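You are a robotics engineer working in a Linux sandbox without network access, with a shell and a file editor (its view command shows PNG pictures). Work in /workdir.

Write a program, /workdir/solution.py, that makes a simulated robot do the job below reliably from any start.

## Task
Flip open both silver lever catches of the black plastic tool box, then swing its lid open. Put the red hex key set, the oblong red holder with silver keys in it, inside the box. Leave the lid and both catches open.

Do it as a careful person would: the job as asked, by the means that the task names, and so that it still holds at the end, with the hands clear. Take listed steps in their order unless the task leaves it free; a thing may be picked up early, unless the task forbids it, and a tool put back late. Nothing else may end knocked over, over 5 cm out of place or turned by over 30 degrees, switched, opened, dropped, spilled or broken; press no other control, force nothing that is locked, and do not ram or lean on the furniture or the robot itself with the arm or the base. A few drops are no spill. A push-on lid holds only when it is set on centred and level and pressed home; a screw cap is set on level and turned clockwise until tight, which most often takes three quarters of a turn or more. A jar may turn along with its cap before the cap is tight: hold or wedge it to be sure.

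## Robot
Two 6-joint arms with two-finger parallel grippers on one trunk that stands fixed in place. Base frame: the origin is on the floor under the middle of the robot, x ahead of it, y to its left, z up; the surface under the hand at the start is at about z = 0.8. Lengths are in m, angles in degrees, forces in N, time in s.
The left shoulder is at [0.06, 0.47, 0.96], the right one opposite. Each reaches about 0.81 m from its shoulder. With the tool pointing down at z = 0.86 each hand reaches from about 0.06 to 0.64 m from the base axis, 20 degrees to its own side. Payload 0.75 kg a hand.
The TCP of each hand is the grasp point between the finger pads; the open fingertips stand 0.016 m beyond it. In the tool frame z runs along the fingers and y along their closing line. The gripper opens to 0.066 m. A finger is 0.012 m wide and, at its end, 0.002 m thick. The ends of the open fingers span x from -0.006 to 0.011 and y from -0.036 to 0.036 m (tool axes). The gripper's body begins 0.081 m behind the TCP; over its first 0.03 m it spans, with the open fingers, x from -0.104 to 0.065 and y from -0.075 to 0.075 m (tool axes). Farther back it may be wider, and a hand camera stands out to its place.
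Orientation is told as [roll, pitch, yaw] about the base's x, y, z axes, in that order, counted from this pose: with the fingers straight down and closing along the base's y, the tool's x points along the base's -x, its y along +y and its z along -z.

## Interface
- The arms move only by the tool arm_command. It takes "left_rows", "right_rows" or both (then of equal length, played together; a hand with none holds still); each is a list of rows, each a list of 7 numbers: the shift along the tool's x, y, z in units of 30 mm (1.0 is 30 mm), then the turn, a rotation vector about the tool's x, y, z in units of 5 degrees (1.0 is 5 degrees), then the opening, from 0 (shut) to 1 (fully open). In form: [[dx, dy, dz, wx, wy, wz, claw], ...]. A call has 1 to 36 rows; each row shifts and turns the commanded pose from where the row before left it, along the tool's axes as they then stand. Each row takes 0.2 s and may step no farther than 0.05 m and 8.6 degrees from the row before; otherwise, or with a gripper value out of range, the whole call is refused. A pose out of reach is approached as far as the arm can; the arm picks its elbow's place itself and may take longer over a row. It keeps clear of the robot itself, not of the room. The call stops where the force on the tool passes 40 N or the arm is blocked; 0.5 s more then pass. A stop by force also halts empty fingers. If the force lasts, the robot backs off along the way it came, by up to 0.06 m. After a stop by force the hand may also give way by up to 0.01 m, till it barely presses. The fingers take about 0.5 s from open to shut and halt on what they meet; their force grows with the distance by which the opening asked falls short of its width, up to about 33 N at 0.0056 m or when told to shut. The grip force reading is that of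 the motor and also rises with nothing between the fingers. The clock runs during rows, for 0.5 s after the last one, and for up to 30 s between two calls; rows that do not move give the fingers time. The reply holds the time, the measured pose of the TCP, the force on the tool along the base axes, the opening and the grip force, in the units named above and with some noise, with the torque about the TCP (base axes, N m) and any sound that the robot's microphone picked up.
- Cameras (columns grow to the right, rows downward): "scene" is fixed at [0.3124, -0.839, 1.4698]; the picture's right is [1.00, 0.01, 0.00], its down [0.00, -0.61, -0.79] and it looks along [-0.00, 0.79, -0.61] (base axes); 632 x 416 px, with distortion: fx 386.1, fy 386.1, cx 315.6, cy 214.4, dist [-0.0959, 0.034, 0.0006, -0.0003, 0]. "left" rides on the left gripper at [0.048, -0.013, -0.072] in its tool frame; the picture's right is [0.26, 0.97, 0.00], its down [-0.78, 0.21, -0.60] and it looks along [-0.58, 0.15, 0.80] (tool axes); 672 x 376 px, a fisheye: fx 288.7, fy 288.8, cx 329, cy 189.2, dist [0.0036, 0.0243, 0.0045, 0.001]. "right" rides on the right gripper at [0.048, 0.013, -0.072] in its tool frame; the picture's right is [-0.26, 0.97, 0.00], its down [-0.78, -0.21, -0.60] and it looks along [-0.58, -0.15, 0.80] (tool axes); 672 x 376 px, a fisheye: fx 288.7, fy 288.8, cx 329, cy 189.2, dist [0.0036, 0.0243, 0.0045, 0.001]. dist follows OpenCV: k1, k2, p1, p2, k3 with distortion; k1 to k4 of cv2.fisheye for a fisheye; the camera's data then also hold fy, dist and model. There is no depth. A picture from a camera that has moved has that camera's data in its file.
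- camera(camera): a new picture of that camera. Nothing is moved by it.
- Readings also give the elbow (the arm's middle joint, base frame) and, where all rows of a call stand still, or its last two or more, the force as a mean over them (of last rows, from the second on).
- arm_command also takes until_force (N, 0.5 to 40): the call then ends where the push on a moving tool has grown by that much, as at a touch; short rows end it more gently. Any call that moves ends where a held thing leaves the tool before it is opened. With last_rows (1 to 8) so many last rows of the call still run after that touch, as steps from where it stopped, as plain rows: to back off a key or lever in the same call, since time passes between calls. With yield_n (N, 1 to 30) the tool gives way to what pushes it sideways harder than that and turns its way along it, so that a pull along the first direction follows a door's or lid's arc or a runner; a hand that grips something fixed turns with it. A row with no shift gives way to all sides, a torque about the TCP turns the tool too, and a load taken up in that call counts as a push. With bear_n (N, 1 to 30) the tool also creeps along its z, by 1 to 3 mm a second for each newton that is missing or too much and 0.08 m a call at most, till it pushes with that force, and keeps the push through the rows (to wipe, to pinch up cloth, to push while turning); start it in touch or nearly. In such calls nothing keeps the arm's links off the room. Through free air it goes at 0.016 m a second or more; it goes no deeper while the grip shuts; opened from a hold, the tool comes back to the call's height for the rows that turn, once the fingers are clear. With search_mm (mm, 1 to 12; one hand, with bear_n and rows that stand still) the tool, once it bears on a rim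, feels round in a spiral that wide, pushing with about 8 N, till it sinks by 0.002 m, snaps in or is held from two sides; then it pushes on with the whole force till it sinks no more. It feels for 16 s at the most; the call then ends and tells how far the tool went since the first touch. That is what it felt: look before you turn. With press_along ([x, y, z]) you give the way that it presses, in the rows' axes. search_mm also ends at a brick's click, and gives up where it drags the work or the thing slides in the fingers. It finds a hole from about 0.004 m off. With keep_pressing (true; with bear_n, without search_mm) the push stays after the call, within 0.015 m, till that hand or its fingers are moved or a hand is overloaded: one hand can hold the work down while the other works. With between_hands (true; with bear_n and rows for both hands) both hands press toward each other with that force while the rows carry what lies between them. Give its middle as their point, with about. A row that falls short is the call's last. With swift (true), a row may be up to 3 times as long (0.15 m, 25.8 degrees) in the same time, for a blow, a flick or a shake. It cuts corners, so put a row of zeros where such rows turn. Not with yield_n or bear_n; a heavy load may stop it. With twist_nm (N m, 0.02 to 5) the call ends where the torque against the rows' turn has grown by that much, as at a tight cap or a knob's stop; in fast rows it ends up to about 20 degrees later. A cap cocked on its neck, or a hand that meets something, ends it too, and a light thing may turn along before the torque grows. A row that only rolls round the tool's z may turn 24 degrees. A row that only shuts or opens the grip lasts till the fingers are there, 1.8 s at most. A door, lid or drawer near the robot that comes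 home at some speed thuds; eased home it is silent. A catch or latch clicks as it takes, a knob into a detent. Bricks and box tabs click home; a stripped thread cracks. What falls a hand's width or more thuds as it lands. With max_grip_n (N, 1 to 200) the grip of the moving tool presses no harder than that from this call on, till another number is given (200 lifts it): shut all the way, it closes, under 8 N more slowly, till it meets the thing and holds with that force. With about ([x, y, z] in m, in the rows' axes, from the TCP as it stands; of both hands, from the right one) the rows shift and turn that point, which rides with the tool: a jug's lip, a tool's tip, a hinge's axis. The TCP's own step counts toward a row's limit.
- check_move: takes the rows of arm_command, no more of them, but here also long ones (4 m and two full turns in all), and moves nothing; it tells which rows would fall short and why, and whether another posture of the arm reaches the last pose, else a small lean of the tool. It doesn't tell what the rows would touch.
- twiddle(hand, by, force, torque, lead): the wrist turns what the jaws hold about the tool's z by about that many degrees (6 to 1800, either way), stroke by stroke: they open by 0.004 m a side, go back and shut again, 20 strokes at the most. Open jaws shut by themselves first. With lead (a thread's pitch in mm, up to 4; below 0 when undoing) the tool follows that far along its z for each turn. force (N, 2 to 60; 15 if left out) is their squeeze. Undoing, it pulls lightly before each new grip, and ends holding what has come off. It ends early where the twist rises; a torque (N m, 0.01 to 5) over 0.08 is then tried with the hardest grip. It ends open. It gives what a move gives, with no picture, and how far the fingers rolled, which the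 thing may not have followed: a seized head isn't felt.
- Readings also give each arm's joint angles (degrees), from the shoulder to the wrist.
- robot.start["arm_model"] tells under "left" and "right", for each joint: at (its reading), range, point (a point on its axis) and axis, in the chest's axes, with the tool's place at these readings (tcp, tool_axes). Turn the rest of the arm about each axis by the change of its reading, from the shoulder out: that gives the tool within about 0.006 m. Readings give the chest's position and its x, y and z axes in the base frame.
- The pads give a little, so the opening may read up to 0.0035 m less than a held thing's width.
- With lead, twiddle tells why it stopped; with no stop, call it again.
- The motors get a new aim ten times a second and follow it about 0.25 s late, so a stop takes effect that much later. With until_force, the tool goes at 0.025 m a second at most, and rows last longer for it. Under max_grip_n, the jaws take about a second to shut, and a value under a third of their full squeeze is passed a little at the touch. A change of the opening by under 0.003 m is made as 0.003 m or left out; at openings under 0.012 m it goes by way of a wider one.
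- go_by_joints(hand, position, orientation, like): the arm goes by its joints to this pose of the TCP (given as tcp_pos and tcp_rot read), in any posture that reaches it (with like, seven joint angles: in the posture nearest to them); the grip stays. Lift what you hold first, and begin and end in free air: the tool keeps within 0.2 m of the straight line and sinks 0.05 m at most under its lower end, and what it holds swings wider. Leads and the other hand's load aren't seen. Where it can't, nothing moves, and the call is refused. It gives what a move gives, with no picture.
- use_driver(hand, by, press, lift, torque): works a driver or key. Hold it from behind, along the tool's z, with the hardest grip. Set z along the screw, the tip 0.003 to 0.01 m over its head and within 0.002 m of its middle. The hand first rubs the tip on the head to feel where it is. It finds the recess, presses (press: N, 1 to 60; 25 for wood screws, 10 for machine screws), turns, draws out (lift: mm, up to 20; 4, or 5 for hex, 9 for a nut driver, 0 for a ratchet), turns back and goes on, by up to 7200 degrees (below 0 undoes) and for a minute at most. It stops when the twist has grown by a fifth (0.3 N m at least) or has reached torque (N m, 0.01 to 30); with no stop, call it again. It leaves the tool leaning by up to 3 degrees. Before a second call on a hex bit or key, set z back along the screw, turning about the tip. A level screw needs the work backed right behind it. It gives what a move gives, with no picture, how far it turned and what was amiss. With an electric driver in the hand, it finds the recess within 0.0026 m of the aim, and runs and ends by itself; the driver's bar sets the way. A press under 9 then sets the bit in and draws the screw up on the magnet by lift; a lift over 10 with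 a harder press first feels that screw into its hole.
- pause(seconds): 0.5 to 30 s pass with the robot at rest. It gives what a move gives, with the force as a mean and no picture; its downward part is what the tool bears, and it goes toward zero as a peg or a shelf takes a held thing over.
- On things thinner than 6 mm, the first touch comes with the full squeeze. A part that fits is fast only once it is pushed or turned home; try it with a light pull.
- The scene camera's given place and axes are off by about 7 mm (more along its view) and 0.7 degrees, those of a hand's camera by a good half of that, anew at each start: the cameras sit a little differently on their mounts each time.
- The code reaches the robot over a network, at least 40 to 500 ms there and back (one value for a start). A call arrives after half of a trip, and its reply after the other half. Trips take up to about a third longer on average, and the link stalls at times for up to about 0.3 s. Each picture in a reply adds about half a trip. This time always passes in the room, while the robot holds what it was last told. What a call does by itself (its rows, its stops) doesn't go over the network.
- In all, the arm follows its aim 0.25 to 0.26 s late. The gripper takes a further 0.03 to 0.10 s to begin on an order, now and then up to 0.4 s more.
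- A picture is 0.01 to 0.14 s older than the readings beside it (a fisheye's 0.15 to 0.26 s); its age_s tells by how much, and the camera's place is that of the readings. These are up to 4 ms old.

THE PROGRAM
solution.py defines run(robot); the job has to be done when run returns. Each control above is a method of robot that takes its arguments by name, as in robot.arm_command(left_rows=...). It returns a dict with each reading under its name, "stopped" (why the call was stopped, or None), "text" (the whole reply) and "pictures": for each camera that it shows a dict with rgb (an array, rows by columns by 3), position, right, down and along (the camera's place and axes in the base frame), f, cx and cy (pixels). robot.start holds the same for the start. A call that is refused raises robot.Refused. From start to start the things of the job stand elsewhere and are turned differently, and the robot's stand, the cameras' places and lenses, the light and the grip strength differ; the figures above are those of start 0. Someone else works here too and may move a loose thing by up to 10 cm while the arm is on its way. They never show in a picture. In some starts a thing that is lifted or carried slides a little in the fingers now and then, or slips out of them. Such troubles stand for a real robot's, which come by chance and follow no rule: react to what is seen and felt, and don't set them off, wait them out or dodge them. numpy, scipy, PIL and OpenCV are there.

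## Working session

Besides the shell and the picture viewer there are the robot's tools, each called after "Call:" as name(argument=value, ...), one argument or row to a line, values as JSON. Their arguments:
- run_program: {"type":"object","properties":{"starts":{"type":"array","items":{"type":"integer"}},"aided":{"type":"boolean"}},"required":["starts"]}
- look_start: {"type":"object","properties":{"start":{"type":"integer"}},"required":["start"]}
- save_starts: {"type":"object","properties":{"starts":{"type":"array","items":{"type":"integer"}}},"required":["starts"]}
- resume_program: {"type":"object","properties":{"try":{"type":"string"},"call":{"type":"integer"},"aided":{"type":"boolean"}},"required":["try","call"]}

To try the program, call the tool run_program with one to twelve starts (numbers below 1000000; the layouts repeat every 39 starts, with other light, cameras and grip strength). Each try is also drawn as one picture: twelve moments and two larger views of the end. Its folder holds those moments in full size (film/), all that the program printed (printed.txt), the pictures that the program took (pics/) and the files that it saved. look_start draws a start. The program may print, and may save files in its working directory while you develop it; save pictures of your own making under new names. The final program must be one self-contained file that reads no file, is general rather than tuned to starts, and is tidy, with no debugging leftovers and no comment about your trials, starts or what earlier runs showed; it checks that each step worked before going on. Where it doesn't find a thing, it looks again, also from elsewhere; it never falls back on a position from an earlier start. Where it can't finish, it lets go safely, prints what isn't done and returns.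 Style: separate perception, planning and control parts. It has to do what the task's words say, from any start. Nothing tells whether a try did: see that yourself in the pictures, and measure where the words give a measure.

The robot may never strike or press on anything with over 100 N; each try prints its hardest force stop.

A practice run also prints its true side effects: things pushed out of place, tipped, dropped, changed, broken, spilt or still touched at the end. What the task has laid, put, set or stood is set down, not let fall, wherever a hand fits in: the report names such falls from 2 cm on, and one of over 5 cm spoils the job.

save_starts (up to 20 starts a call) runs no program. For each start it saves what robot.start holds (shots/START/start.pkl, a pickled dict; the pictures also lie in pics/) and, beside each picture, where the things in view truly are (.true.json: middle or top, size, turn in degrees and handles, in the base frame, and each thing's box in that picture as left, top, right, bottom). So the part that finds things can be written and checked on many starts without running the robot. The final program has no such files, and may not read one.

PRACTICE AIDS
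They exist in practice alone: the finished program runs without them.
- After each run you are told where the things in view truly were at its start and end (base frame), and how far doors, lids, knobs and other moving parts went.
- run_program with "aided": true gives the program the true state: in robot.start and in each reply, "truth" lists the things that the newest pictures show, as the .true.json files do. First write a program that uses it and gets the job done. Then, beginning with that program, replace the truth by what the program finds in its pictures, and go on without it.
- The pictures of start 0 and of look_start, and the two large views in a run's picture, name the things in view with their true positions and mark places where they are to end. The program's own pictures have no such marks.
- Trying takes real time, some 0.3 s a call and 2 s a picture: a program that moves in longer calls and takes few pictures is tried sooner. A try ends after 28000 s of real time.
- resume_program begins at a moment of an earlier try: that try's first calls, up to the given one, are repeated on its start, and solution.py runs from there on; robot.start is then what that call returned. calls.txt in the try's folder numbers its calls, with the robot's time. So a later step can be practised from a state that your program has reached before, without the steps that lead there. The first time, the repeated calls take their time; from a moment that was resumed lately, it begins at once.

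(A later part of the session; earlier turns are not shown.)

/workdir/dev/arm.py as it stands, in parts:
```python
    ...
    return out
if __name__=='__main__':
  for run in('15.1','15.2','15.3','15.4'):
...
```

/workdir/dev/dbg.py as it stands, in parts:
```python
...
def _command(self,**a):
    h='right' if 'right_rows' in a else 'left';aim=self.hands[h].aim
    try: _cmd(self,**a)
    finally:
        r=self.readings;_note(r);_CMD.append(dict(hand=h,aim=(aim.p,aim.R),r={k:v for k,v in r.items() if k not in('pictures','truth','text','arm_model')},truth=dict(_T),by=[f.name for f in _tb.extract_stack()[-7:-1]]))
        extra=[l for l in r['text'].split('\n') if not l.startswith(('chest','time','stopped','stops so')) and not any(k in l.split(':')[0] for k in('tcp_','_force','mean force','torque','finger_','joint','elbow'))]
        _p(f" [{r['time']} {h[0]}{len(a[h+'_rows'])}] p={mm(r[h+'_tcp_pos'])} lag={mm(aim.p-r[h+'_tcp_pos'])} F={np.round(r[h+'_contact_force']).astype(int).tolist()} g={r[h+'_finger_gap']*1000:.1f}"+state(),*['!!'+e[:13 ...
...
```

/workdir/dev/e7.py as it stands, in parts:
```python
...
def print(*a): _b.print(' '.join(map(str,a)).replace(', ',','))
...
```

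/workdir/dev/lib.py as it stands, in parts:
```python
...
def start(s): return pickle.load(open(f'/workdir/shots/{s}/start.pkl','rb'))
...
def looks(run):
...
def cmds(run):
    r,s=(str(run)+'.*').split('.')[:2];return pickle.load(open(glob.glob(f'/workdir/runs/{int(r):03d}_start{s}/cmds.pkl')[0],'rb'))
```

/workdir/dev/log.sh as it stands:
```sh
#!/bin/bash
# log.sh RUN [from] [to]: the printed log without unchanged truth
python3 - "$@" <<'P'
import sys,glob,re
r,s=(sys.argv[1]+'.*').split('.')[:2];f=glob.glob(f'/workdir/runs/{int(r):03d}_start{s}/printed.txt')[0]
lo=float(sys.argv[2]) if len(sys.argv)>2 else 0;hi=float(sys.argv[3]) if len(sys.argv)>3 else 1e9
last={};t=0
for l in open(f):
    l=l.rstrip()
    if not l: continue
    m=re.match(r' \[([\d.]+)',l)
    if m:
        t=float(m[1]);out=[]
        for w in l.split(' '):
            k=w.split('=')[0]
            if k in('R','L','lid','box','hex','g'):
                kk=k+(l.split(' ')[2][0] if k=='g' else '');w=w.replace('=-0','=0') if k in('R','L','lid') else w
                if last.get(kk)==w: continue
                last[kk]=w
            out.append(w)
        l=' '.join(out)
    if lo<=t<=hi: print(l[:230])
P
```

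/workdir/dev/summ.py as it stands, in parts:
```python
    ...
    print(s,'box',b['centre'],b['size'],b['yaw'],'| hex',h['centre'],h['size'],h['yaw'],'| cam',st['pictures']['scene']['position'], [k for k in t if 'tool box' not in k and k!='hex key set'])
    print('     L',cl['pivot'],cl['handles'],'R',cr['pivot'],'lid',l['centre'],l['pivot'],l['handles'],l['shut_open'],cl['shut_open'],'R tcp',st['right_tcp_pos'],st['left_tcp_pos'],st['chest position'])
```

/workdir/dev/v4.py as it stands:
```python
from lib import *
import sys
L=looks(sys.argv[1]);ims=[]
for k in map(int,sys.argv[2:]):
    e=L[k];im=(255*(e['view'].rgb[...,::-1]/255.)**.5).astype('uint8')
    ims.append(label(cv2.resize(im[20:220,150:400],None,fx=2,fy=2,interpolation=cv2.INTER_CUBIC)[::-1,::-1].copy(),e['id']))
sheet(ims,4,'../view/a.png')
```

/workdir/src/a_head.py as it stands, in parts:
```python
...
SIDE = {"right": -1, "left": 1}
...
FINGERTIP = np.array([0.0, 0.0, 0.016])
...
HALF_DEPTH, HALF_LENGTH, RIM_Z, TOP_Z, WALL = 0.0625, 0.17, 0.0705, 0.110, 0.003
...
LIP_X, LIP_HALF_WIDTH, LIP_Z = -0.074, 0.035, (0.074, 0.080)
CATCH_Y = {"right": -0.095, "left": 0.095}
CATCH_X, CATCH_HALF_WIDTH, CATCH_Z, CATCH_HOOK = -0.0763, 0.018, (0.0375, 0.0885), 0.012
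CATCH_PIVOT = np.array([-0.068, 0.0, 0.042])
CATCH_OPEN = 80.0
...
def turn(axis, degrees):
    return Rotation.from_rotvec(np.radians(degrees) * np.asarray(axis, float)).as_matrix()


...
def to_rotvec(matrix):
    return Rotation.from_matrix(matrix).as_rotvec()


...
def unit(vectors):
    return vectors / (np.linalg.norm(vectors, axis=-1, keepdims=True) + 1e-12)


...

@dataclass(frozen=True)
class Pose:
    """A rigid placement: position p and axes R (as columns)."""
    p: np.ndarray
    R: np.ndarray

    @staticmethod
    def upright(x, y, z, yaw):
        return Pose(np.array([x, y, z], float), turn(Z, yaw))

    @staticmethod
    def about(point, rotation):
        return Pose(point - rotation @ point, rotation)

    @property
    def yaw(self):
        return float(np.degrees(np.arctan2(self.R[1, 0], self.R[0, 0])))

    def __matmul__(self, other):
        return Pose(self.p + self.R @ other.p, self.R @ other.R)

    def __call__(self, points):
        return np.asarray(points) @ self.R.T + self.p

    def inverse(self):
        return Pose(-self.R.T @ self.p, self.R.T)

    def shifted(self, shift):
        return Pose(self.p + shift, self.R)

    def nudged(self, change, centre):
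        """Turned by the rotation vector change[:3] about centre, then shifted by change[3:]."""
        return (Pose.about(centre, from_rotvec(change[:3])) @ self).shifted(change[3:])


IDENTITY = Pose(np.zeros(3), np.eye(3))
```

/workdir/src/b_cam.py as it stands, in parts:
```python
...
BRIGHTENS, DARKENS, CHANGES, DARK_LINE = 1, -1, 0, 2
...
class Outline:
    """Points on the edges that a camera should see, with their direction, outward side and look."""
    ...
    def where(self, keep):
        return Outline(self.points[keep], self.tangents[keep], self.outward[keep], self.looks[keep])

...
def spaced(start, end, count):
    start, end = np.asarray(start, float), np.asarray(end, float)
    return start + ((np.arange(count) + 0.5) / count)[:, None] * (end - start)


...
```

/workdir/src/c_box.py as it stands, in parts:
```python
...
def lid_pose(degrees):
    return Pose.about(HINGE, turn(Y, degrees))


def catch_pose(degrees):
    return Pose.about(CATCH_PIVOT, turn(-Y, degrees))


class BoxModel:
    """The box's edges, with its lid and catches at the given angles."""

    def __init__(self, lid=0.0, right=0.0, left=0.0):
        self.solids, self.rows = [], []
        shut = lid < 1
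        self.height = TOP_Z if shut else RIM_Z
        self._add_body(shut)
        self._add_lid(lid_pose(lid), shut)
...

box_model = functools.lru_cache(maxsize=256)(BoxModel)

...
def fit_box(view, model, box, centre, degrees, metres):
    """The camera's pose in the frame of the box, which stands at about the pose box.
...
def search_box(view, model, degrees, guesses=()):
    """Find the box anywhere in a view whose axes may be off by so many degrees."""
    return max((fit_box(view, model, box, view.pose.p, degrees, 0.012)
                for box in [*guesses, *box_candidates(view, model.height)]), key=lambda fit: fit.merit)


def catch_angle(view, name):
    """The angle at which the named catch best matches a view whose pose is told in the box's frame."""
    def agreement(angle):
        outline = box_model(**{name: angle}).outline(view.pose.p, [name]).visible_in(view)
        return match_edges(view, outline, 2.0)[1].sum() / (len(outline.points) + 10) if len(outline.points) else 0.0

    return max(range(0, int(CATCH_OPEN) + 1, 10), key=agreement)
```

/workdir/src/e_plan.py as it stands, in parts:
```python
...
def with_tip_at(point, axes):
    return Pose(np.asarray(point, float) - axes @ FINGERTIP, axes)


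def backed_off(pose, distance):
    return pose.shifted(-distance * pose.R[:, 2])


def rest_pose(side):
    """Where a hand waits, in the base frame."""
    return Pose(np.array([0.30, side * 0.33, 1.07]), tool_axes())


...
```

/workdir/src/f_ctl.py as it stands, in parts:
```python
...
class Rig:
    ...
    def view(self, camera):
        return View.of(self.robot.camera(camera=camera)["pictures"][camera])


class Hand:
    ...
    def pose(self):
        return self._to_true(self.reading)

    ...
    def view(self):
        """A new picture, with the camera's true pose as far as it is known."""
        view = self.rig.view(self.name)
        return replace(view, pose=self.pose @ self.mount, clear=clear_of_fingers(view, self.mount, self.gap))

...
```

```bash
cd /workdir; dev/log.sh 19 25; cd dev; rm -f ../view/a.png; python3 v4.py 19 4 5 6 7 8 9 10 11
```

```text
 [25.7 l12] p=[426,-39,956] lag=[1,1,-6] F=[4,-6,5] g=0.0
 [27.0 l3] p=[427,-39,924] lag=[1,1,-9] F=[2,-4,6]
 [28.5 l4] p=[427,-40,922] lag=[-3,6,-32] F=[5,-8,21] box=[451,-51,837],-90
 [29.5 l2] p=[428,-40,922] lag=[-4,8,-40] F=[5,-8,26] box=[452,-52,837],-90
 [30.6 l2] p=[428,-40,922] lag=[-5,10,-48] F=[7,-8,30]
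joints 33.1 None [22.5,-27.1,0.0,144.5,66.2,36.1,-104.2] [0,0,6]
 [34.4 r2] p=[300,-254,1000] lag=[1,0,6] F=[10,4,0] g=38.1
look 4 _run r 0.48 142 box [452,-46] 1.5 errz 3 [-0.3,-0.6,0.3] tip [-152,-193,193] [-21,-51,89]
 [36.7 r6] p=[322,-218,900] lag=[2,3,2] F=[-3,-3,5]
look 5 _run r 0.52 129 box [454,-46] 1.1 errz -1 [-0.1,-0.3,0.3] tip [-130,-158,90] [-21,-52,89]
 [38.9 r5] p=[350,-184,881] lag=[4,3,5] F=[-8,-7,3]
 [39.9 r2] p=[352,-183,883] lag=[4,2,5] F=[-4,-5,2]
look 6 _run r 0.5 90 box [457,-47] 0.6 errz -1 [-0.2,-0.8,0.3] tip [-100,-124,72] [-22,-52,90]
 [41.8 r3] p=[359,-174,876] lag=[3,3,4] F=[-7,-6,3]
 [43.7 r5] p=[365,-162,866] lag=[3,4,4] F=[-9,-10,5] g=37.9
 [45.1 r4] p=[371,-156,860] lag=[1,8,4] F=[-15,-19,10] g=37.7 box=[456,-49,837],-89
 [46.8 r4] p=[373,-158,858] lag=[0,7,3] F=[-14,-13,8] box=[457,-48,837],-89
tq [0.59,0.08,-1.34] [-0.1 -1.2 -4.8] [35.2,15.7,0.0,133.4,129.7,29.3,-171.8]
 [47.6 r4] p=[373,-158,858] lag=[0,5,1] F=[-11,-11,10] !!right hand out of reach,approached as far as the arm can: row 1 (row 1: joint 6 at its end (1 is at the shoulder); short by 0.002
tq [0.48,0.13,-1.09] [ -0.2  -1.2 -14.5] [35.2,15.8,0.0,133.3,129.9,29.3,-172.3]
 [49.3 r4] p=[374,-159,856] lag=[1,5,1] F=[-12,-15,4] R=11 box=[459,-47,837],-88
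tq [0.72,-0.19,-0.42] [  2.1  -1.4 -17.2] [34.2,15.9,0.0,132.4,123.1,28.9,-173.9]
 [50.8 r4] p=[374,-160,855] lag=[2,4,0] F=[-12,-16,2] g=37.1 box=[460,-46,837],-88
tq [0.75,-0.12,-0.44] [  3.7  -1.4 -22.6] [33.6,15.9,0.0,131.5,118.1,28.2,-174.2]
 [52.5 r4] p=[375,-162,854] lag=[4,3,0] F=[-14,-13,-1] g=36.7 R=14 box=[461,-45,837],-87
tq [0.59,-0.09,-0.55] [  5.6  -0.9 -28. ] [33.1,15.9,0.0,130.6,112.4,27.7,-173.7]
 [53.9 r4] p=[376,-163,853] lag=[5,2,0] F=[-12,-12,-4] g=36.6 R=18 box=[462,-44,837],-87
tq [0.79,0.06,-0.45] [  7.1  -0.4 -33.8] [32.8,16.0,0.0,129.8,107.7,27.2,-173.6]
 [56.0 r6] p=[372,-156,860] lag=[-4,-4,-5] F=[15,5,-14] g=38.4 R=19
 [57.3 r6] p=[367,-152,868] lag=[-18,-6,-10] F=[-5,-2,5] g=38.1 R=35 box=[460,-46,837],-88
Traceback (most recent call last):
  File "solution.py", line 1232, in run
    try: _run(robot)
         ~~~~^^^^^^^
  File "solution.py", line 1281, in _run
    hand.creep(lk.box@pry_pose(s,twist=a,x=x,z=z,dip=d),step=.005,rest=1)
    ~~~~~~~~~~^^^^^^^^^^^^^^^^^^^^^^^^^^^^^^^^^^^^^^^^^^^^^^^^^^^^^^^^^^^
  File "solution.py", line 830, in creep
    self.follow([goal.shifted(np.clip(self.aim.p - self.reading.p, -0.035, 0.035))], step=step, rest=rest)
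    ~~~~~~~~~~~^^^^^^^^^^^^^^^^^^^^^^^^^^^^^^^^^^^^^^^^^^^^^^^^^^^^^^^^^^^^^^^^^^^^^^^^^^^^^^^^^^^^^^^^^^^
  File "solution.py", line 822, in follow
    self.rig.command(**{f"{self.name}_rows": rows[first:first + 36]})
    ~~~~~~~~~~~~~~~~^^^^^^^^^^^^^^^^^^^^^^^^^^^^^^^^^^^^^^^^^^^^^^^^^
  File "solution.py", line 1192, in _command
    try: _cmd(self,**a)
         ~~~~^^^^^^^^^^
  File "solution.py", line 751, in command
    raise Setback(reply["stopped"])
<run_path>.Setback: stopped in row 4 (right hand): the arm was blocked (hand on something outside); the commanded pose is now the measured one
```

View /workdir/view/a.png

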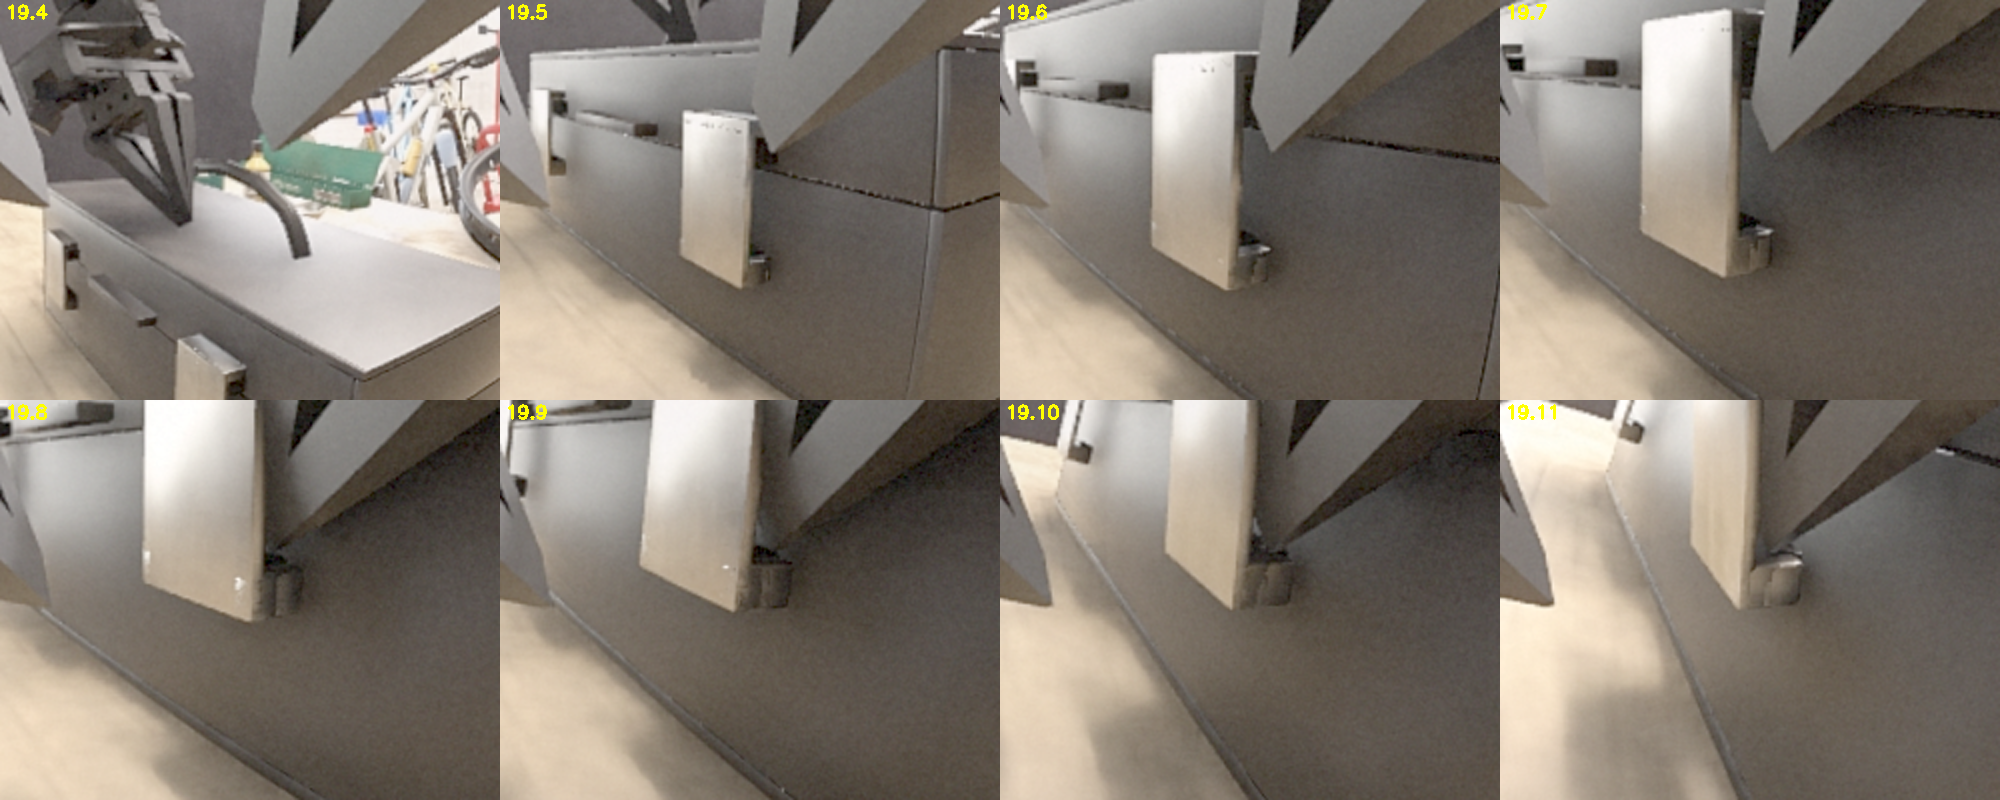

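```bash
cd /workdir/dev; cat > ik.py <<'E'
from lib import *
JI=[0,1,3,4,5,6]
M=start(3)['arm_model']
def fk(m,q):
    T=IDENTITY
    for i,v in zip(JI,q):
        a=T.R@unit(np.array(m['axis'][i]));p=T(np.array(m['point'][i]))
        T=Pose.about(p,turn(a,v-m['at'][i]))@T
    return (T@Pose(np.array(m['tcp']),np.array(m['tool_axes']).T)).shifted([0,0,.96])
def ik(h,P,q0):
    def f(q):
        T=fk(M[h],q);return np.r_[T.p-P.p,.2*to_rotvec(T.R@P.R.T),1e-6*(q-q0)]
    r=least_squares(f,np.array(q0,float));return r.x,np.linalg.norm(r.fun[:6])
PRY_GAP=.038
def pry_pose(side, back=0.0, twist=0, slant=22, dip=38, x=-HALF_DEPTH-.004, z=0.055, depth=0.012):
    lean = turn(X, side * dip) @ turn(Z, side * slant) @ turn(-Y, twist)
    along, closing = lean @ (-side * Y), lean @ (side * X)
    axes = np.stack([np.cross(closing, along), closing, along], 1)
    tip = np.array([x, side * (0.113 - depth), z])
    return backed_off(with_tip_at(tip - side * PRY_GAP / 2 * closing, axes), back)
if __name__=='__main__':
  for h,s in SIDE.items():
    for x in(.40,.45,.50):
      for y in(-.05,-.10):
        B=Pose.upright(x,y,.8,0);q=np.array([-s*35,15,130,s*50,-30,0.]);out=[]
        for P in(pry_pose(s),pry_pose(s,.08),pry_pose(s,.14).shifted([-.02,0,.07]),None,pry_pose(s,twist=50),pry_pose(s,x=-.095,z=.036,dip=48)):
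            if P is None: q=q1;continue
            q,e=ik(h,B@P,q)
            if not out:q1=q
            out.append(str(q[[0,2,3,4,5]].round().astype(int).tolist()).replace(' ','')+('!' if e>.002 else ''))
        print(h[0],x,y,*out)
E
python3 ik.py
```

```text
r 0.4 -0.05 [44,144,-31,-32,-1] [37,155,-52,-27,17] [32,152,-127,-32,97] [41,145,-33,-35,-51] [52,144,-14,-20,-14]
r 0.4 -0.1 [34,150,-42,-37,2] [22,159,-71,-35,25] [8,154,-122,-52,81] [30,151,-44,-39,-50] [44,152,-27,-24,-8]
r 0.45 -0.05 [37,136,-45,-31,9] [29,146,-65,-30,24] [23,146,-117,-36,80] [34,136,-46,-33,-43] [44,137,-35,-19,1]
r 0.45 -0.1 [27,142,-54,-36,10] [17,150,-77,-37,27] [6,148,-117,-51,71] [25,142,-55,-38,-42] [35,144,-46,-24,4]
r 0.5 -0.05 [31,127,-58,-30,19] [24,137,-74,-32,30] [18,139,-113,-39,72] [29,127,-59,-32,-33] [38,129,-56,-19,16]
r 0.5 -0.1 [23,132,-65,-35,19] [13,141,-83,-39,31] [4,140,-114,-50,66] [21,132,-66,-37,-33] [30,135,-62,-24,16]
l 0.4 -0.05 [57,128,-13,-22,-7] [55,140,-20,-18,-1] [58,142,25,10,-43] [55,129,-16,-25,-56] [63,126,16,-12,-35]
l 0.4 -0.1 [61,118,-5,-17,-13] [61,131,-7,-15,-11] [64,134,-11,7,-5] [59,119,-9,-19,-60] [67,116,43,-8,-60]
l 0.45 -0.05 [50,121,-32,-21,6] [47,134,-43,-19,15] [47,137,-122,-15,98] [48,122,-33,-23,-44] [56,120,-14,-9,-11]
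l 0.45 -0.1 [55,111,-27,-15,5] [53,125,-34,-15,11] [55,130,-135,-10,114] [53,113,-28,-18,-45] [60,110,12,-4,-34]
l 0.5 -0.05 [44,113,-50,-20,21] [40,126,-61,-21,29] [39,130,-114,-21,85] [42,113,-50,-22,-31] [50,113,-54,-8,25]
l 0.5 -0.1 [49,103,-51,-14,26] [47,118,-57,-16,31] [47,123,-121,-15,96] [47,105,-50,-17,-27] [54,103,-85,-3,59]
```

```bash
cd /workdir/dev; cat > jo.py <<'E'
from arm import *
import sys
np.set_printoptions(linewidth=200,suppress=True)
def data(run):
    L=looks(run);C,M=cmds(run);out={'left':[],'right':[]}
    for k,e in enumerate(L):
        if e['by'] not in('check','survey') or 'tbox' not in e: continue
        h=e['hand'];m=box_model(**{n:round(a) for n,a in e['tang'].items()})
        f=search_box(e['view'],m,3,[e['tbox']]) if e['by']=='survey' else fit_box(e['view'],m,e['tbox'],e['pose'].p,2.5,.008)
        if f.quality<.45: continue
        c=[c for c in C if c['r']['time']<=e['time']+1e-6][-1];q=np.array(c['r'][h+'_joint angles'])
        T=e['tbox']@f.pose@e['mount'].inverse();t,J=fk(M[h],q)
        out[h].append((k,e['step'],f.quality,q,J,np.r_[T.p-e['read'].p,to_rotvec(T.R@e['read'].R.T)],e['read']))
    return out
if __name__=='__main__':
  D={r:data(r) for r in sys.argv[1:]};pickle.dump({r:{h:[x[:6]+((x[6].p,x[6].R),) for x in v] for h,v in d.items()} for r,d in D.items()},open('jo.pkl','wb'))
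  for r,d in D.items():
    for h,v in d.items():
        if len(v)<3: continue
        W=np.r_[[1/.003]*3,[1/np.radians(.7)]*3]
        A=np.vstack([x[4]*W[:,None] for x in v]+[np.eye(6)/np.radians(3)]);b=np.concatenate([x[5]*W for x in v]+[np.zeros(6)])
        dl=np.linalg.lstsq(A,b,rcond=None)[0];print(r,h,'delta',np.degrees(dl).round(1))
        for x in v:
            res=x[5]-x[4]@dl;print('  ',x[0],x[1][:10],round(x[2],2),x[3][JI].round().astype(int),(x[5][:3]*1e3).round().astype(int),np.degrees(x[5][3:]).round(1),'res',(res[:3]*1e3).round().astype(int),np.degrees(res[3:]).round(1))
E
time python3 jo.py 14 15.1 15.2 15.4
```

```text
Traceback (most recent call last):
  File "/workdir/dev/jo.py", line 16, in <module>
    D={r:data(r) for r in sys.argv[1:]};pickle.dump({r:{h:[x[:6]+((x[6].p,x[6].R),) for x in v] for h,v in d.items()} for r,d in D.items()},open('jo.pkl','wb'))
         ~~~~^^^
  File "/workdir/dev/jo.py", line 5, in data
    L=looks(run);C,M=cmds(run);out={'left':[],'right':[]}
                     ~~~~^^^^^
  File "/workdir/dev/lib.py", line 36, in cmds
    r,s=(str(run)+'.*').split('.')[:2];return pickle.load(open(glob.glob(f'/workdir/runs/{int(r):03d}_start{s}/cmds.pkl')[0],'rb'))
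                                                               ~~~~~~~~~~~~~~~~~~~~~~~~~~~~~~~~~~~~~~~~~~~~~~~~~~~~~~~~~~^^^
IndexError: list index out of range

real	0m0.814s
user	0m0.774s
sys	0m0.162s
```

```bash
cd /workdir/dev; ls ../runs/*/cmds.pkl; time python3 jo.py 15.0 15.1 15.2 15.4 2>&1 | tail -70
```

```text
../runs/015_start1/cmds.pkl
../runs/015_start2/cmds.pkl
../runs/015_start3/cmds.pkl
../runs/015_start4/cmds.pkl
../runs/016_start3/cmds.pkl
../runs/017_start3/cmds.pkl
../runs/018_start3/cmds.pkl
../runs/019_start3/cmds.pkl
Traceback (most recent call last):
  File "/workdir/dev/jo.py", line 16, in <module>
    D={r:data(r) for r in sys.argv[1:]};pickle.dump({r:{h:[x[:6]+((x[6].p,x[6].R),) for x in v] for h,v in d.items()} for r,d in D.items()},open('jo.pkl','wb'))
         ~~~~^^^
  File "/workdir/dev/jo.py", line 5, in data
    L=looks(run);C,M=cmds(run);out={'left':[],'right':[]}
  File "/workdir/dev/lib.py", line 25, in looks
    r,s=(str(run)+'.*').split('.')[:2];f=glob.glob(f'/workdir/runs/{int(r):03d}_start{s}/looks.pkl')[0];L=pickle.load(open(f,'rb'))
                                         ~~~~~~~~~~~~~~~~~~~~~~~~~~~~~~~~~~~~~~~~~~~~~~~~~~~~~~~~~~~^^^
IndexError: list index out of range
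real	0m0.568s
user	0m0.601s
sys	0m0.105s
```

```bash
cd /workdir/dev; time python3 jo.py 15.1 15.2 15.3 15.4 2>&1 | tail -80
```

```text
15.1 left delta [-0.2 -1.1  1.1  2.7 -1.6 -3.2]
   3 _survey 0.73 [ 70  19  76 -18  80  78] [-10  -6   3] [-0.7  1.5 -3.2] res [-3 -4  2] [ 0.8 -0.5 -0.1]
   4 hold_box 0.49 [ 44  18  88  22  33 115] [1 8 7] [-3.5 -1.5 -0.6] res [ 2  8 -2] [-1.7 -0.   0.2]
   6 hold_box 0.47 [ 47  17  90  20  32 119] [ 4 -1 14] [-1.1  0.1 -0.8] res [5 0 5] [0.7 1.4 0. ]
   14 pinch_catc 0.54 [ 65  31  74 -18  70  74] [-10  -5   1] [-1.   1.2 -2.8] res [-3 -2 -1] [ 0.6 -0.7 -0.2]
   17 pinch_catc 0.55 [ 64  29  77 -18  68  71] [-8 -4  1] [-1.1  1.4 -3.4] res [-2  0 -1] [ 0.5 -0.4 -0.7]
15.1 right delta [-0.3 -1.1  0.5  3.4 -0.7  4.5]
   2 _survey 0.68 [ 58  -7 110 -16  67  63] [-11   5   4] [ 3.6  2.2 -5.4] res [-3  2  2] [-0.6  0.  -0.3]
   5 _survey 0.68 [ 60   6  97 -20  69  60] [-11   5   2] [ 3.7  2.1 -5.3] res [-2  2  0] [-0.6 -0.  -0.3]
   7 pinch_catc 0.62 [ 57  12 103 -21  58  64] [-10   3   1] [ 4.   2.1 -5.9] res [-3  1 -1] [-0.3  0.2 -0.2]
   8 pinch_catc 0.58 [ 52  17 102 -22  52  57] [-10   3   1] [ 4.3  1.4 -6. ] res [-3  0 -2] [-0.1 -0.1 -0.1]
   9 _survey 0.65 [ 59   0 103 -19  69  57] [-11   5   2] [ 3.7  2.  -5.5] res [-3  2  1] [-0.5 -0.1 -0.4]
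   10 hold_box 0.54 [33 11 97 36 43 87] [ 2 -2 14] [ 4.1  2.9 -5.5] res [ 3 -5  2] [-0.2 -0.6 -0.4]
   12 _survey 0.63 [ 60  -1 108 -20  66  60] [-12   5   2] [ 3.7  2.1 -5.6] res [-4  2  1] [-0.6  0.1 -0.3]
   13 hold_box 0.5 [34 11 97 35 41 89] [ 1  0 12] [ 2.8  2.9 -5.2] res [ 2 -2  1] [-1.5 -0.7 -0.2]
   15 _survey 0.62 [ 60  -1 107 -20  66  61] [-12   5   2] [ 3.8  2.1 -5.7] res [-3  3  1] [-0.5  0.  -0.5]
   16 hold_box 0.5 [35 11 96 33 40 92] [ 2 -2 13] [ 4.1  2.9 -5.5] res [ 3 -5  2] [-0.3 -0.7 -0.5]
   18 _survey 0.63 [ 61   2 104 -21  68  64] [-12   5   2] [ 3.7  2.2 -5.6] res [-3  3  1] [-0.6  0.1 -0.5]
15.2 left delta [-0.1 -0.3 -0.7  2.6  0.9  4.9]
   3 _survey 0.72 [ 72  16  81 -17  77  76] [-8 -2  4] [-2.1  2.3  5.5] res [-1 -1  1] [ 0.3 -0.2  0.1]
   4 hold_box 0.59 [ 49  14  93  25  33 108] [-1  0 10] [-3.3  4.4  4.1] res [2 4 2] [-0.3 -0.7  0.1]
   9 pinch_catc 0.61 [ 70  24  85 -23  66  75] [-10  -4   2] [-2.4  1.6  6.2] res [-4 -2 -1] [ 0.3 -0.5  0.3]
   10 pinch_catc 0.58 [ 63  30  80 -20  63  67] [-7 -3  1] [-2.2  2.4  6.5] res [-1 -1 -2] [0.6 0.4 0.6]
15.2 right delta [-1.2 -0.8  0.   6.2  0.1  2.6]
   2 _survey 0.77 [ 70   0 104 -18  72  75] [-15   1   3] [ 3.8  6.4 -5.4] res [-2  1  4] [ 0.4  1.  -0.3]
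   5 pinch_catc 0.73 [ 65   6 112 -28  56  72] [-14  -1  -2] [ 4.5  5.3 -7.2] res [-5  1  0] [ 0.5  0.8 -0.7]
   6 pinch_catc 0.65 [ 59  12 108 -27  51  66] [-12  -2  -1] [ 4.9  4.9 -7.3] res [-4 -1  0] [ 0.6  0.8 -0.6]
   7 _survey 0.71 [ 68  -2 107 -23  70  66] [-17   1   0] [ 4.3  5.9 -5.8] res [-5  2  3] [ 0.4  0.7 -0.6]
   8 hold_box 0.5 [ 36   4 106  35  36  86] [ 5  1 13] [ 2.9  3.9 -5.3] res [ 4 -1 -1] [-3.  -0.6 -0.2]
   11 _survey 0.68 [ 66  -1 104 -22  71  66] [-14  -1   0] [ 4.4  5.9 -4.9] res [-2 -1  3] [0.4 0.8 0.1]
   12 hold_box 0.53 [ 36   7 102  35  38  86] [ 5  3 11] [ 1.8  3.6 -4.4] res [ 4  1 -3] [-4.  -0.9  0.6]
   13 _survey 0.68 [ 68  -1 104 -22  70  66] [-15   1   1] [ 4.4  6.1 -5.6] res [-3  1  3] [ 0.5  0.9 -0.6]
   14 hold_box 0.54 [35  9 98 34 38 86] [ 6  0 14] [ 3.   3.9 -5.3] res [ 4 -2  0] [-2.9 -0.6 -0.4]
   15 _survey 0.66 [ 65   0 102 -21  69  63] [-15   2   1] [ 4.6  5.9 -5.6] res [-3  1  3] [ 0.5  0.7 -0.7]
15.3 left delta [-1.  -1.7  1.5  4.4 -1.7  2.8]
   3 _survey 0.73 [ 68  19  76 -17  77  72] [-10  -5   5] [-3.5  3.1  4.3] res [-3 -5  3] [ 0.7 -0.4  0.6]
   4 hold_box 0.62 [ 44  20  83  24  38 107] [ 2  5 13] [-5.3  3.5  4.7] res [0 2 0] [-0.3  0.1 -0.1]
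   8 hold_box 0.52 [ 47  23  81  18  39 113] [ 1  7 10] [-6.3  3.4  4.3] res [ 0  4 -3] [-1.3 -0.1 -0.4]
   12 hold_box 0.54 [ 48  25  75  17  42 113] [ 1  3 14] [-5.2  3.5  4.2] res [0 1 0] [-0.2 -0.1 -0.3]
15.3 right delta [ 0.9  0.1 -0.6 -0.2  0.9  1.1]
   2 _survey 0.8 [ 64   1 102 -17  70  68] [-4  5  4] [-0.2  0.  -0.3] res [0 2 1] [-0.2  0.1  0. ]
   5 pinch_catc 0.73 [ 56  10 105 -18  56  65] [-4  3  2] [-0.1 -0.1  0. ] res [ 1 -1  0] [ 0.  -0.   0.3]
   6 pinch_catc 0.66 [ 51  16 102 -17  51  60] [-4  3  3] [-0.1  0.2  0.1] res [ 1 -1  0] [-0.   0.2  0.4]
   7 _survey 0.77 [ 59   0 103 -16  68  64] [-5  5  4] [-0.2 -0.  -0.7] res [0 2 1] [-0.1 -0.  -0.4]
   9 pinch_catc 0.69 [ 54   9 106 -17  55  63] [-4  3  2] [-0.  -0.2 -0.1] res [ 0 -1 -1] [ 0.1 -0.1  0.2]
   10 pinch_catc 0.66 [ 50  16 103 -17  51  59] [-4  3  3] [-0.1  0.2  0. ] res [ 0 -1  1] [-0.   0.2  0.3]
   11 _survey 0.77 [ 58   0 104 -16  67  63] [-4  5  4] [-0.1 -0.1 -0.5] res [0 2 1] [-0.1 -0.  -0.2]
   13 pinch_catc 0.73 [ 55   8 108 -18  56  65] [-5  5  2] [-0.1 -0.1 -0.7] res [-1  1 -1] [ 0.  -0.1 -0.4]
   14 pinch_catc 0.67 [ 50  14 105 -17  51  60] [-5  4  2] [ 0.  -0.3 -0.6] res [-1 -1 -1] [ 0.2 -0.3 -0.3]
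15.4 left delta [ 0.5 -0.5  0.2  1.1 -0.6 -0.2]
   3 _survey 0.7 [ 74  16  82 -18  78  77] [-8 -6  4] [-0.9  0.6 -0.5] res [-1 -2  2] [ 0.2 -0.2  0.2]
   4 hold_box 0.56 [ 50  14  94  18  31 120] [-3  2  6] [-2.  -0.8  0.3] res [2 6 1] [-0.8 -0.8  0.5]
   9 pinch_catc 0.56 [ 68  26  82 -19  69  74] [-8 -4  2] [-0.9  0.2 -0.9] res [-1  0 -1] [ 0.2 -0.5 -0.3]
   10 pinch_catc 0.55 [ 63  28  82 -19  64  71] [-7 -4  3] [-1.   0.7 -0.9] res [-1  1  0] [ 0.2  0.1 -0.4]
   13 pinch_catc 0.55 [ 68  24  84 -19  67  75] [-8 -5  2] [-0.9  0.5 -0.6] res [-1 -1  0] [ 0.3 -0.2 -0. ]
   14 pinch_catc 0.55 [ 63  27  85 -18  61  70] [-5 -5  1] [-0.7  1.1 -0.2] res [ 1  0 -2] [0.5 0.6 0.3]
   17 pinch_catc 0.56 [ 70  24  84 -20  68  79] [-8 -6  2] [-0.8  0.7 -0.2] res [-1 -2  0] [ 0.3 -0.   0.4]
   18 pinch_catc 0.56 [ 65  26  86 -20  62  75] [-8 -6  3] [-0.9  0.8 -0.2] res [-1 -1  1] [0.2 0.2 0.3]
15.4 right delta [-0.3  0.2 -1.3  1.7  1.9 -2.5]
   2 _survey 0.73 [ 66   4  99 -18  71  71] [-4  1  5] [-0.9  1.8  0.9] res [-1  1  1] [-0.1  0.1 -0.2]
   5 pinch_catc 0.67 [ 64   7 111 -22  56  77] [-4  1  3] [-0.9  1.7  0.5] res [-3  0  0] [ 0.   0.3 -0.2]
   6 pinch_catc 0.66 [ 59  11 110 -22  50  72] [-4  0  2] [-0.7  1.4  0.5] res [-3  0 -1] [ 0.2  0.1 -0. ]
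   7 _survey 0.71 [ 69  -3 108 -20  68  76] [-4  2  5] [-1.   1.9  0.5] res [-1  2  2] [-0.1  0.2 -0.4]
   8 hold_box 0.58 [ 39   1 112  39  29  92] [1 2 8] [0.3 0.  1.4] res [ 1 -2  1] [-0.3  0.  -0.5]
   11 _survey 0.68 [ 67   1 103 -18  70  74] [-4  1  5] [-0.9  1.7  1.1] res [-1  1  1] [-0.  0.  0.]
   12 hold_box 0.58 [ 39   1 111  39  30  93] [1 5 7] [-1.   0.   2.1] res [1 0 0] [-1.6  0.1  0.2]
   15 _survey 0.69 [ 68   1 103 -18  70  76] [-3  0  5] [-1.   1.8  1.2] res [0 0 1] [-0.1  0.1  0.1]
   16 hold_box 0.57 [ 39   1 111  41  31  90] [1 3 8] [0.1 0.1 2. ] res [ 2 -2  1] [-0.6  0.2  0.1]
   19 _survey 0.7 [ 68   0 104 -18  69  73] [-3  0  4] [-1.   1.8  1.3] res [0 0 1] [-0.1  0.1  0.3]
real	0m49.379s
user	0m47.227s
sys	0m2.288s
```

```bash
cd /workdir/dev; cat > ik2.py <<'E'
from ik import *
print({(tuple(np.round(start(s)['chest position'],2)),tuple(np.round(start(s)['chest axes'],2).ravel()),tuple(np.round(start(s)['arm_model']['left']['point'][1],2))) for s in range(39)})
print(M['left']['axis'])
for h,s in SIDE.items():
    d={'right':36,'left':27}[h]
    for x in(.40,.45,.50):
      for y in(-.05,-.10):
        B=Pose.upright(x,y,.8,0);q=np.array([35,15,130,-50,-30,0.]);out=[]
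        def at(p,dip,slant=22):
            P=pry_pose(s,dip=dip,slant=slant);return with_tip_at([p[0],s*p[1],p[2]],P.R)
        for P in(pry_pose(s,dip=d),pry_pose(s,.08,dip=d),at((-.15,.19,.13),d-5),at((-.16,.22,.22),5),None,pry_pose(s,twist=45,dip=d),pry_pose(s,x=-.095,z=.036,dip=d+4)):
            if P is None: q=q1;continue
            q,e=ik(h,B@P,q)
            if not out:q1=q
            out.append(str(q[[0,2,3,4,5]].round().astype(int).tolist()).replace(' ','')+('!' if e>.002 else ''))
        print(h[0],x,y,*out)
E
python3 ik2.py
```

```text
{((np.float64(0.0), np.float64(0.0), np.float64(0.96)), (np.float64(1.0), np.float64(0.0), np.float64(0.0), np.float64(0.0), np.float64(1.0), np.float64(0.0), np.float64(0.0), np.float64(0.0), np.float64(1.0)), (np.float64(0.06), np.float64(0.47), np.float64(0.0)))}
[[0.0, 0.0, -1.0], [0.8815, 0.4721, 0.0], [0.0, 0.0, 0.0], [0.8815, 0.4721, 0.0], [-0.4275, 0.7983, -0.4241], [0.8814, 0.4723, 0.0005], [0.0052, -0.0109, 0.9999]]
r 0.4 -0.05 [43,145,-31,-35,-1] [35,156,-50,-31,14] [28,164,-69,-34,32] [0,167,-78,-70,44] [40,145,-32,-38,-47] [49,148,-19,-34,-9]
r 0.4 -0.1 [33,151,-42,-40,1] [20,160,-69,-38,21] [5,166,-91,-50,39] [-26,165,-96,-90,43] [30,151,-43,-43,-46] [40,155,-30,-38,-7]
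r 0.45 -0.05 [36,137,-44,-34,8] [28,147,-62,-34,21] [20,156,-74,-40,31] [0,159,-76,-72,38] [34,137,-45,-36,-39] [41,140,-34,-32,-1]
r 0.45 -0.1 [27,142,-53,-39,9] [15,151,-75,-40,24] [3,158,-89,-51,34] [-18,158,-90,-84,39] [24,142,-54,-41,-38] [32,146,-43,-36,0]
r 0.5 -0.05 [31,127,-56,-33,17] [23,138,-71,-35,27] [16,147,-78,-43,32] [0,150,-76,-72,37] [29,128,-57,-35,-30] [35,132,-48,-30,9]
r 0.5 -0.1 [22,132,-64,-38,17] [12,141,-80,-42,28] [2,148,-89,-51,33] [-14,149,-87,-81,39] [20,132,-64,-40,-30] [26,137,-56,-35,9]
l 0.4 -0.05 [55,131,-16,-40,-3] [51,146,-20,-41,-2] [53,155,-20,-41,2] [45,160,-31,-47,19] [53,132,-17,-42,-49] [60,133,-7,-38,-10]
l 0.4 -0.1 [59,122,-10,-34,-5] [58,138,-12,-36,-4] [61,147,-9,-38,-4] [57,153,-16,-46,8] [58,122,-11,-37,-50] [64,123,-1,-33,-12]
l 0.45 -0.05 [48,124,-27,-37,4] [43,139,-33,-40,6] [42,149,-35,-42,10] [34,153,-44,-53,25] [46,124,-28,-40,-42] [52,127,-19,-36,-3]
l 0.45 -0.1 [53,115,-22,-32,3] [50,131,-26,-35,4] [51,141,-25,-38,6] [45,147,-31,-49,18] [51,116,-23,-34,-42] [57,118,-14,-30,-5]
l 0.5 -0.05 [42,116,-39,-35,12] [36,131,-45,-39,14] [35,141,-47,-43,17] [27,145,-52,-56,29] [40,116,-39,-37,-34] [46,120,-32,-33,5]
l 0.5 -0.1 [47,107,-35,-30,13] [43,124,-38,-34,13] [43,134,-38,-38,14] [37,140,-41,-51,24] [46,108,-36,-32,-33] [51,111,-27,-27,5]
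```

```bash
cd /workdir; mkdir -p old; cp -r src old/src_a; python3 - <<'E'
import re
s=open('src/c_box.py').read()
a=s.index('class BoxModel:');b=s.index('box_model = functools')
new='''@dataclass(frozen=True)
class Block:
    """A solid of the box's model: its edges look one way with one face in sight, another way with both."""
    part: str
    pose: Pose
    low: tuple
    high: tuple
    spacing: float
    rim_look: int
    top_crease_look: int = CHANGES

    def distances(self, points):
        """How far outside the block each point is; below zero inside it."""
        local = self.pose.inverse()(points)
        beyond = np.maximum(self.low - local, local - self.high)
        return np.linalg.norm(beyond.clip(0), axis=1) + beyond.max(1).clip(max=0)

    def hides(self, points, eye):
        origin, rays = self.pose.inverse()(eye), (points - eye) @ self.pose.R + 1e-12
        a, b = (np.add(self.low, 3e-4) - origin) / rays, (np.add(self.high, -3e-4) - origin) / rays
        enter, leave = np.minimum(a, b).max(1), np.maximum(a, b).min(1)
        return (enter < leave) & (enter < 1) & (leave > 0)

    def edge_points(self):
        """For each point on an edge: the point, the edge's direction, the normals of its two faces, its two looks."""
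        middle, half = np.add(self.low, self.high) / 2, np.subtract(self.high, self.low) / 2
        for (along, first, second), s, t in itertools.product(((X, Z, Y), (Y, Z, X), (Z, X, Y)), (-1, 1), (-1, 1)):
            face, other = s * first, t * second
            centre = middle + half * (face + other)
            crease_look = self.top_crease_look if face[2] > 0 else CHANGES
            for point in spaced(centre - half * along, centre + half * along, int(2 * half @ along / self.spacing)):
                yield (self.pose(point), *(self.pose.R @ v for v in (along, face, other)), self.rim_look, crease_look)


def box_blocks(lid, catches):
    d, l, w = HALF_DEPTH, HALF_LENGTH, LIP_HALF_WIDTH
    if lid == 0:
        yield Block("shell", IDENTITY, (-d, -l, 0), (d, l, TOP_Z), 0.008, BRIGHTENS, DARKENS)
    else:
        yield Block("shell", IDENTITY, (-d, -l, 0), (d, l, RIM_Z), 0.008, BRIGHTENS)
        yield Block("shell", lid_pose(lid), (-d, -l, RIM_Z), (d, l, TOP_Z), 0.008, BRIGHTENS)
    yield Block("lip", lid_pose(lid), (LIP_X, -w, LIP_Z[0]), (-d, w, LIP_Z[1]), 0.0085, CHANGES)
    for name, angle in catches.items():
        (front, back, hook), (bottom, under_hook, top) = CATCH_X, CATCH_Z
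        y0, y1 = CATCH_Y[name] - CATCH_HALF_WIDTH, CATCH_Y[name] + CATCH_HALF_WIDTH
        look = DARKENS if angle == 0 else CHANGES
        yield Block(name, catch_pose(angle), (front, y0, bottom), (back, y1, top), 0.004, look)
        yield Block(name, catch_pose(angle), (back, y0, under_hook), (hook, y1, top), 0.004, look)


def seam_points():
    """The dark line under the shut lid, told like the points on a block's edges."""
    d, l = HALF_DEPTH, HALF_LENGTH
    for start, end, face in (([-d, -l], [-d, l], -X), ([-d, -l], [d, -l], -Y), ([-d, l], [d, l], Y)):
        for point in spaced(start, end, int(np.linalg.norm(np.subtract(end, start)) / 0.008)):
            yield np.r_[point, RIM_Z], np.cross(face, Z), face, face, DARK_LINE, DARK_LINE


class BoxModel:
    """The box's solids and edges, with its lid and catches at the given angles."""

    def __init__(self, lid=0, right=0, left=0):
        self.height = TOP_Z if lid == 0 else RIM_Z
        self.blocks = list(box_blocks(lid, {"right": right, "left": left}))
        rows = [(*row, "shell") for row in seam_points()] if lid == 0 else []
        for block in self.blocks:
            edges = list(block.edge_points())
            points = np.array([row[0] for row in edges])
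            free = np.all([other.distances(points) > 1e-4 for other in self.blocks if other is not block], axis=0)
            rows += [(*row, block.part) for row in itertools.compress(edges, free)]
        (self.points, self.tangents, self.faces, self.others,
         self.rim_looks, self.crease_looks, self.parts) = map(np.array, zip(*rows))

    def outline(self, eye, part=None):
        """The edges that can be seen from eye, of all parts or of the named one."""
        sight = unit(self.points - eye)
        face_seen, other_seen = ((sight * normal).sum(1) < -0.03 for normal in (self.faces, self.others))
        keep = (face_seen | other_seen) & ~np.any([block.hides(self.points, eye) for block in self.blocks], axis=0)
        outward = np.where(face_seen[:, None], self.others, self.faces)
        looks = np.where(face_seen & other_seen, self.crease_looks, self.rim_looks)
        return Outline(self.points, self.tangents, outward, looks).where(keep & (part is None or self.parts == part))

    def clearance(self, points):
        return float(np.min([block.distances(points) for block in self.blocks]))


'''
s=s[:a]+new+s[b:]
s=s.replace('outline(view.pose.p, [name])','outline(view.pose.p, name)')
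open('src/c_box.py','w').write(s)
s=open('src/a_head.py').read()
s=s.replace('CATCH_X, CATCH_HALF_WIDTH, CATCH_Z, CATCH_HOOK = -0.0763, 0.018, (0.0375, 0.0885), 0.012','CATCH_X, CATCH_Z, CATCH_HALF_WIDTH = (-0.0763, -0.0733, -0.064), (0.0375, 0.0839, 0.0885), 0.018')
s=s.replace('np.array([-0.068, 0.0, 0.042])','np.array([-0.067, 0.0, 0.041])')
open('src/a_head.py','w').write(s)
E
cd dev; cat > r1.py <<'E'
from lib import *
import sys
O={};exec(''.join(open(f).read() for f in sorted(glob.glob('/workdir/old/src_a/[a-e]_*.py'))),O)
for run in sys.argv[1:]:
  L=looks(run)
  for k,e in enumerate(L):
    if e['by'] not in('check','survey') : continue
    A={n:round(a) for n,a in e['tang'].items()};out=[]
    for G in(O,globals()):
        f=G['fit_box'](e['view'],G['box_model'](**A),e['tbox'],e['pose'].p,2.5,.008);T=f.pose@e['mount'].inverse()
        out+=[round(f.quality,2),round(f.support),(T(FINGERTIP)*1e3).round(1)]
    v=replace(e['view'],pose=f.pose)
    print(e['id'],e['hand'][0],e['step'][:8],*out,[catch_angle(v,n) for n in CATCH_Y],list(A.values()))
E
python3 r1.py 14 16 17 19
```

```text
14.2 r _survey 0.73 204 [-164.1  -83.9  190.4] 0.72 208 [-163.8  -84.1  190.2] [0, 0] [0, 0, 0]
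14.3 l _survey 0.67 191 [-149.2   92.5  187.8] 0.66 195 [-149.1   92.6  187.7] [0, 0] [0, 0, 0]
14.4 l hold_box 0.51 52 [-17.5  68.9 189.8] 0.48 60 [-16.1  68.3 190.6] [0, 10] [0, 0, 0]
14.5 r pinch_ca 0.72 146 [-121.7  -90.9  114. ] 0.69 148 [-121.6  -90.8  113.9] [0, 0] [0, 0, 0]
14.6 r pinch_ca 0.64 100 [-84.5 -94.1  86.3] 0.65 102 [-84.6 -94.1  86.3] [0, 60] [0, 0, 0]
14.7 r _survey 0.67 176 [-157.  -100.9  187.6] 0.65 185 [-157.1 -100.8  187.4] [80, 0] [0, 80, 0]
14.8 r hold_box 0.54 54 [ -6.4 -65.1 204.5] 0.54 58 [ -5.4 -64.8 204.9] [0, 10] [0, 80, 0]
14.9 l pinch_ca 0.56 114 [-122.6   85.1  113.6] 0.57 130 [-122.2   84.7  113.4] [80, 0] [0, 80, 0]
14.10 l pinch_ca 0.55 89 [-83.4  92.6  87.9] 0.54 91 [-83.5  92.6  87.9] [70, 0] [0, 80, 0]
14.11 r _survey 0.6 145 [-165.  -103.   178.6] 0.58 159 [-165.6 -102.4  178.5] [80, 70] [0, 80, 74]
14.12 r open_lid 0.55 88 [-115.6  -11.8  102.3] 0.54 92 [-115.2   -7.5  102.5] [80, 40] [0, 80, 74]
14.13 r open_lid 0.6 95 [-91.2  -0.6  63. ] 0.57 100 [-92.1   2.7  62. ] [80, 10] [0, 80, 74]
14.14 r _survey 0.64 190 [-169.7  -94.   193.3] 0.6 198 [-170.4  -94.4  192.3] [80, 70] [105, 80, 77]
14.15 r keys_in_ 0.53 147 [ -18.7 -176.   199. ] 0.53 160 [ -23.4 -176.2  196.4] [70, 80] [105, 80, 77]
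16.2 r _survey 0.8 217 [-172.9  -95.9  189.7] 0.78 218 [-172.7  -96.   189.6] [0, 0] [0, 0, 0]
16.3 r _run 0.49 134 [ -95.9 -166.2  101.3] 0.5 156 [ -95.9 -165.9  101.3] [0, 0] [0, 0, 0]
16.5 r _run 0.39 53 [ -78.3 -128.1   76.7] 0.43 70 [ -78.2 -127.7   76.7] [0, 0] [0, 0, 0]
16.6 l _survey 0.74 214 [-171.1  109.7  193.9] 0.74 219 [-170.8  109.8  193.8] [0, 0] [0, 0, 0]
16.7 l _run 0.51 113 [-81.9 173.9 103.4] 0.56 139 [-81.6 174.1 103.2] [0, 0] [0, 0, 0]
16.9 l _run 0.28 47 [-69.3 144.   74.5] 0.24 52 [-62.7 132.1  80.4] [20, 0] [0, 0, 0]
17.2 r _survey 0.81 218 [-172.   -95.1  189.5] 0.78 219 [-171.7  -95.2  189.4] [0, 0] [0, 0, 0]
17.3 r _run 0.49 135 [ -95.1 -167.2  100.9] 0.5 155 [ -95.  -167.   100.9] [0, 0] [0, 0, 0]
17.4 r _run 0.47 68 [ -79.6 -134.8   82.1] 0.49 86 [ -79.4 -134.6   82. ] [0, 10] [0, 0, 0]
19.2 r _survey 0.8 217 [-172.6  -95.9  189.6] 0.78 219 [-172.3  -96.   189.4] [0, 0] [0, 0, 0]
19.3 l _survey 0.73 217 [-163.3   92.4  193.4] 0.73 224 [-163.1   92.6  193.2] [0, 0] [0, 0, 0]
19.4 r _run 0.48 142 [-151.5 -192.7  193.4] 0.49 161 [-150.7 -192.   193.1] [0, 0] [0, 0, 0]
19.5 r _run 0.52 129 [-129.5 -157.8   89.9] 0.54 148 [-129.4 -157.9   89.8] [0, 10] [0, 0, 0]
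19.6 r _run 0.5 90 [-100.2 -122.5   72.2] 0.51 108 [ -99.7 -125.2   72.4] [0, 0] [0, 0, 0]
```

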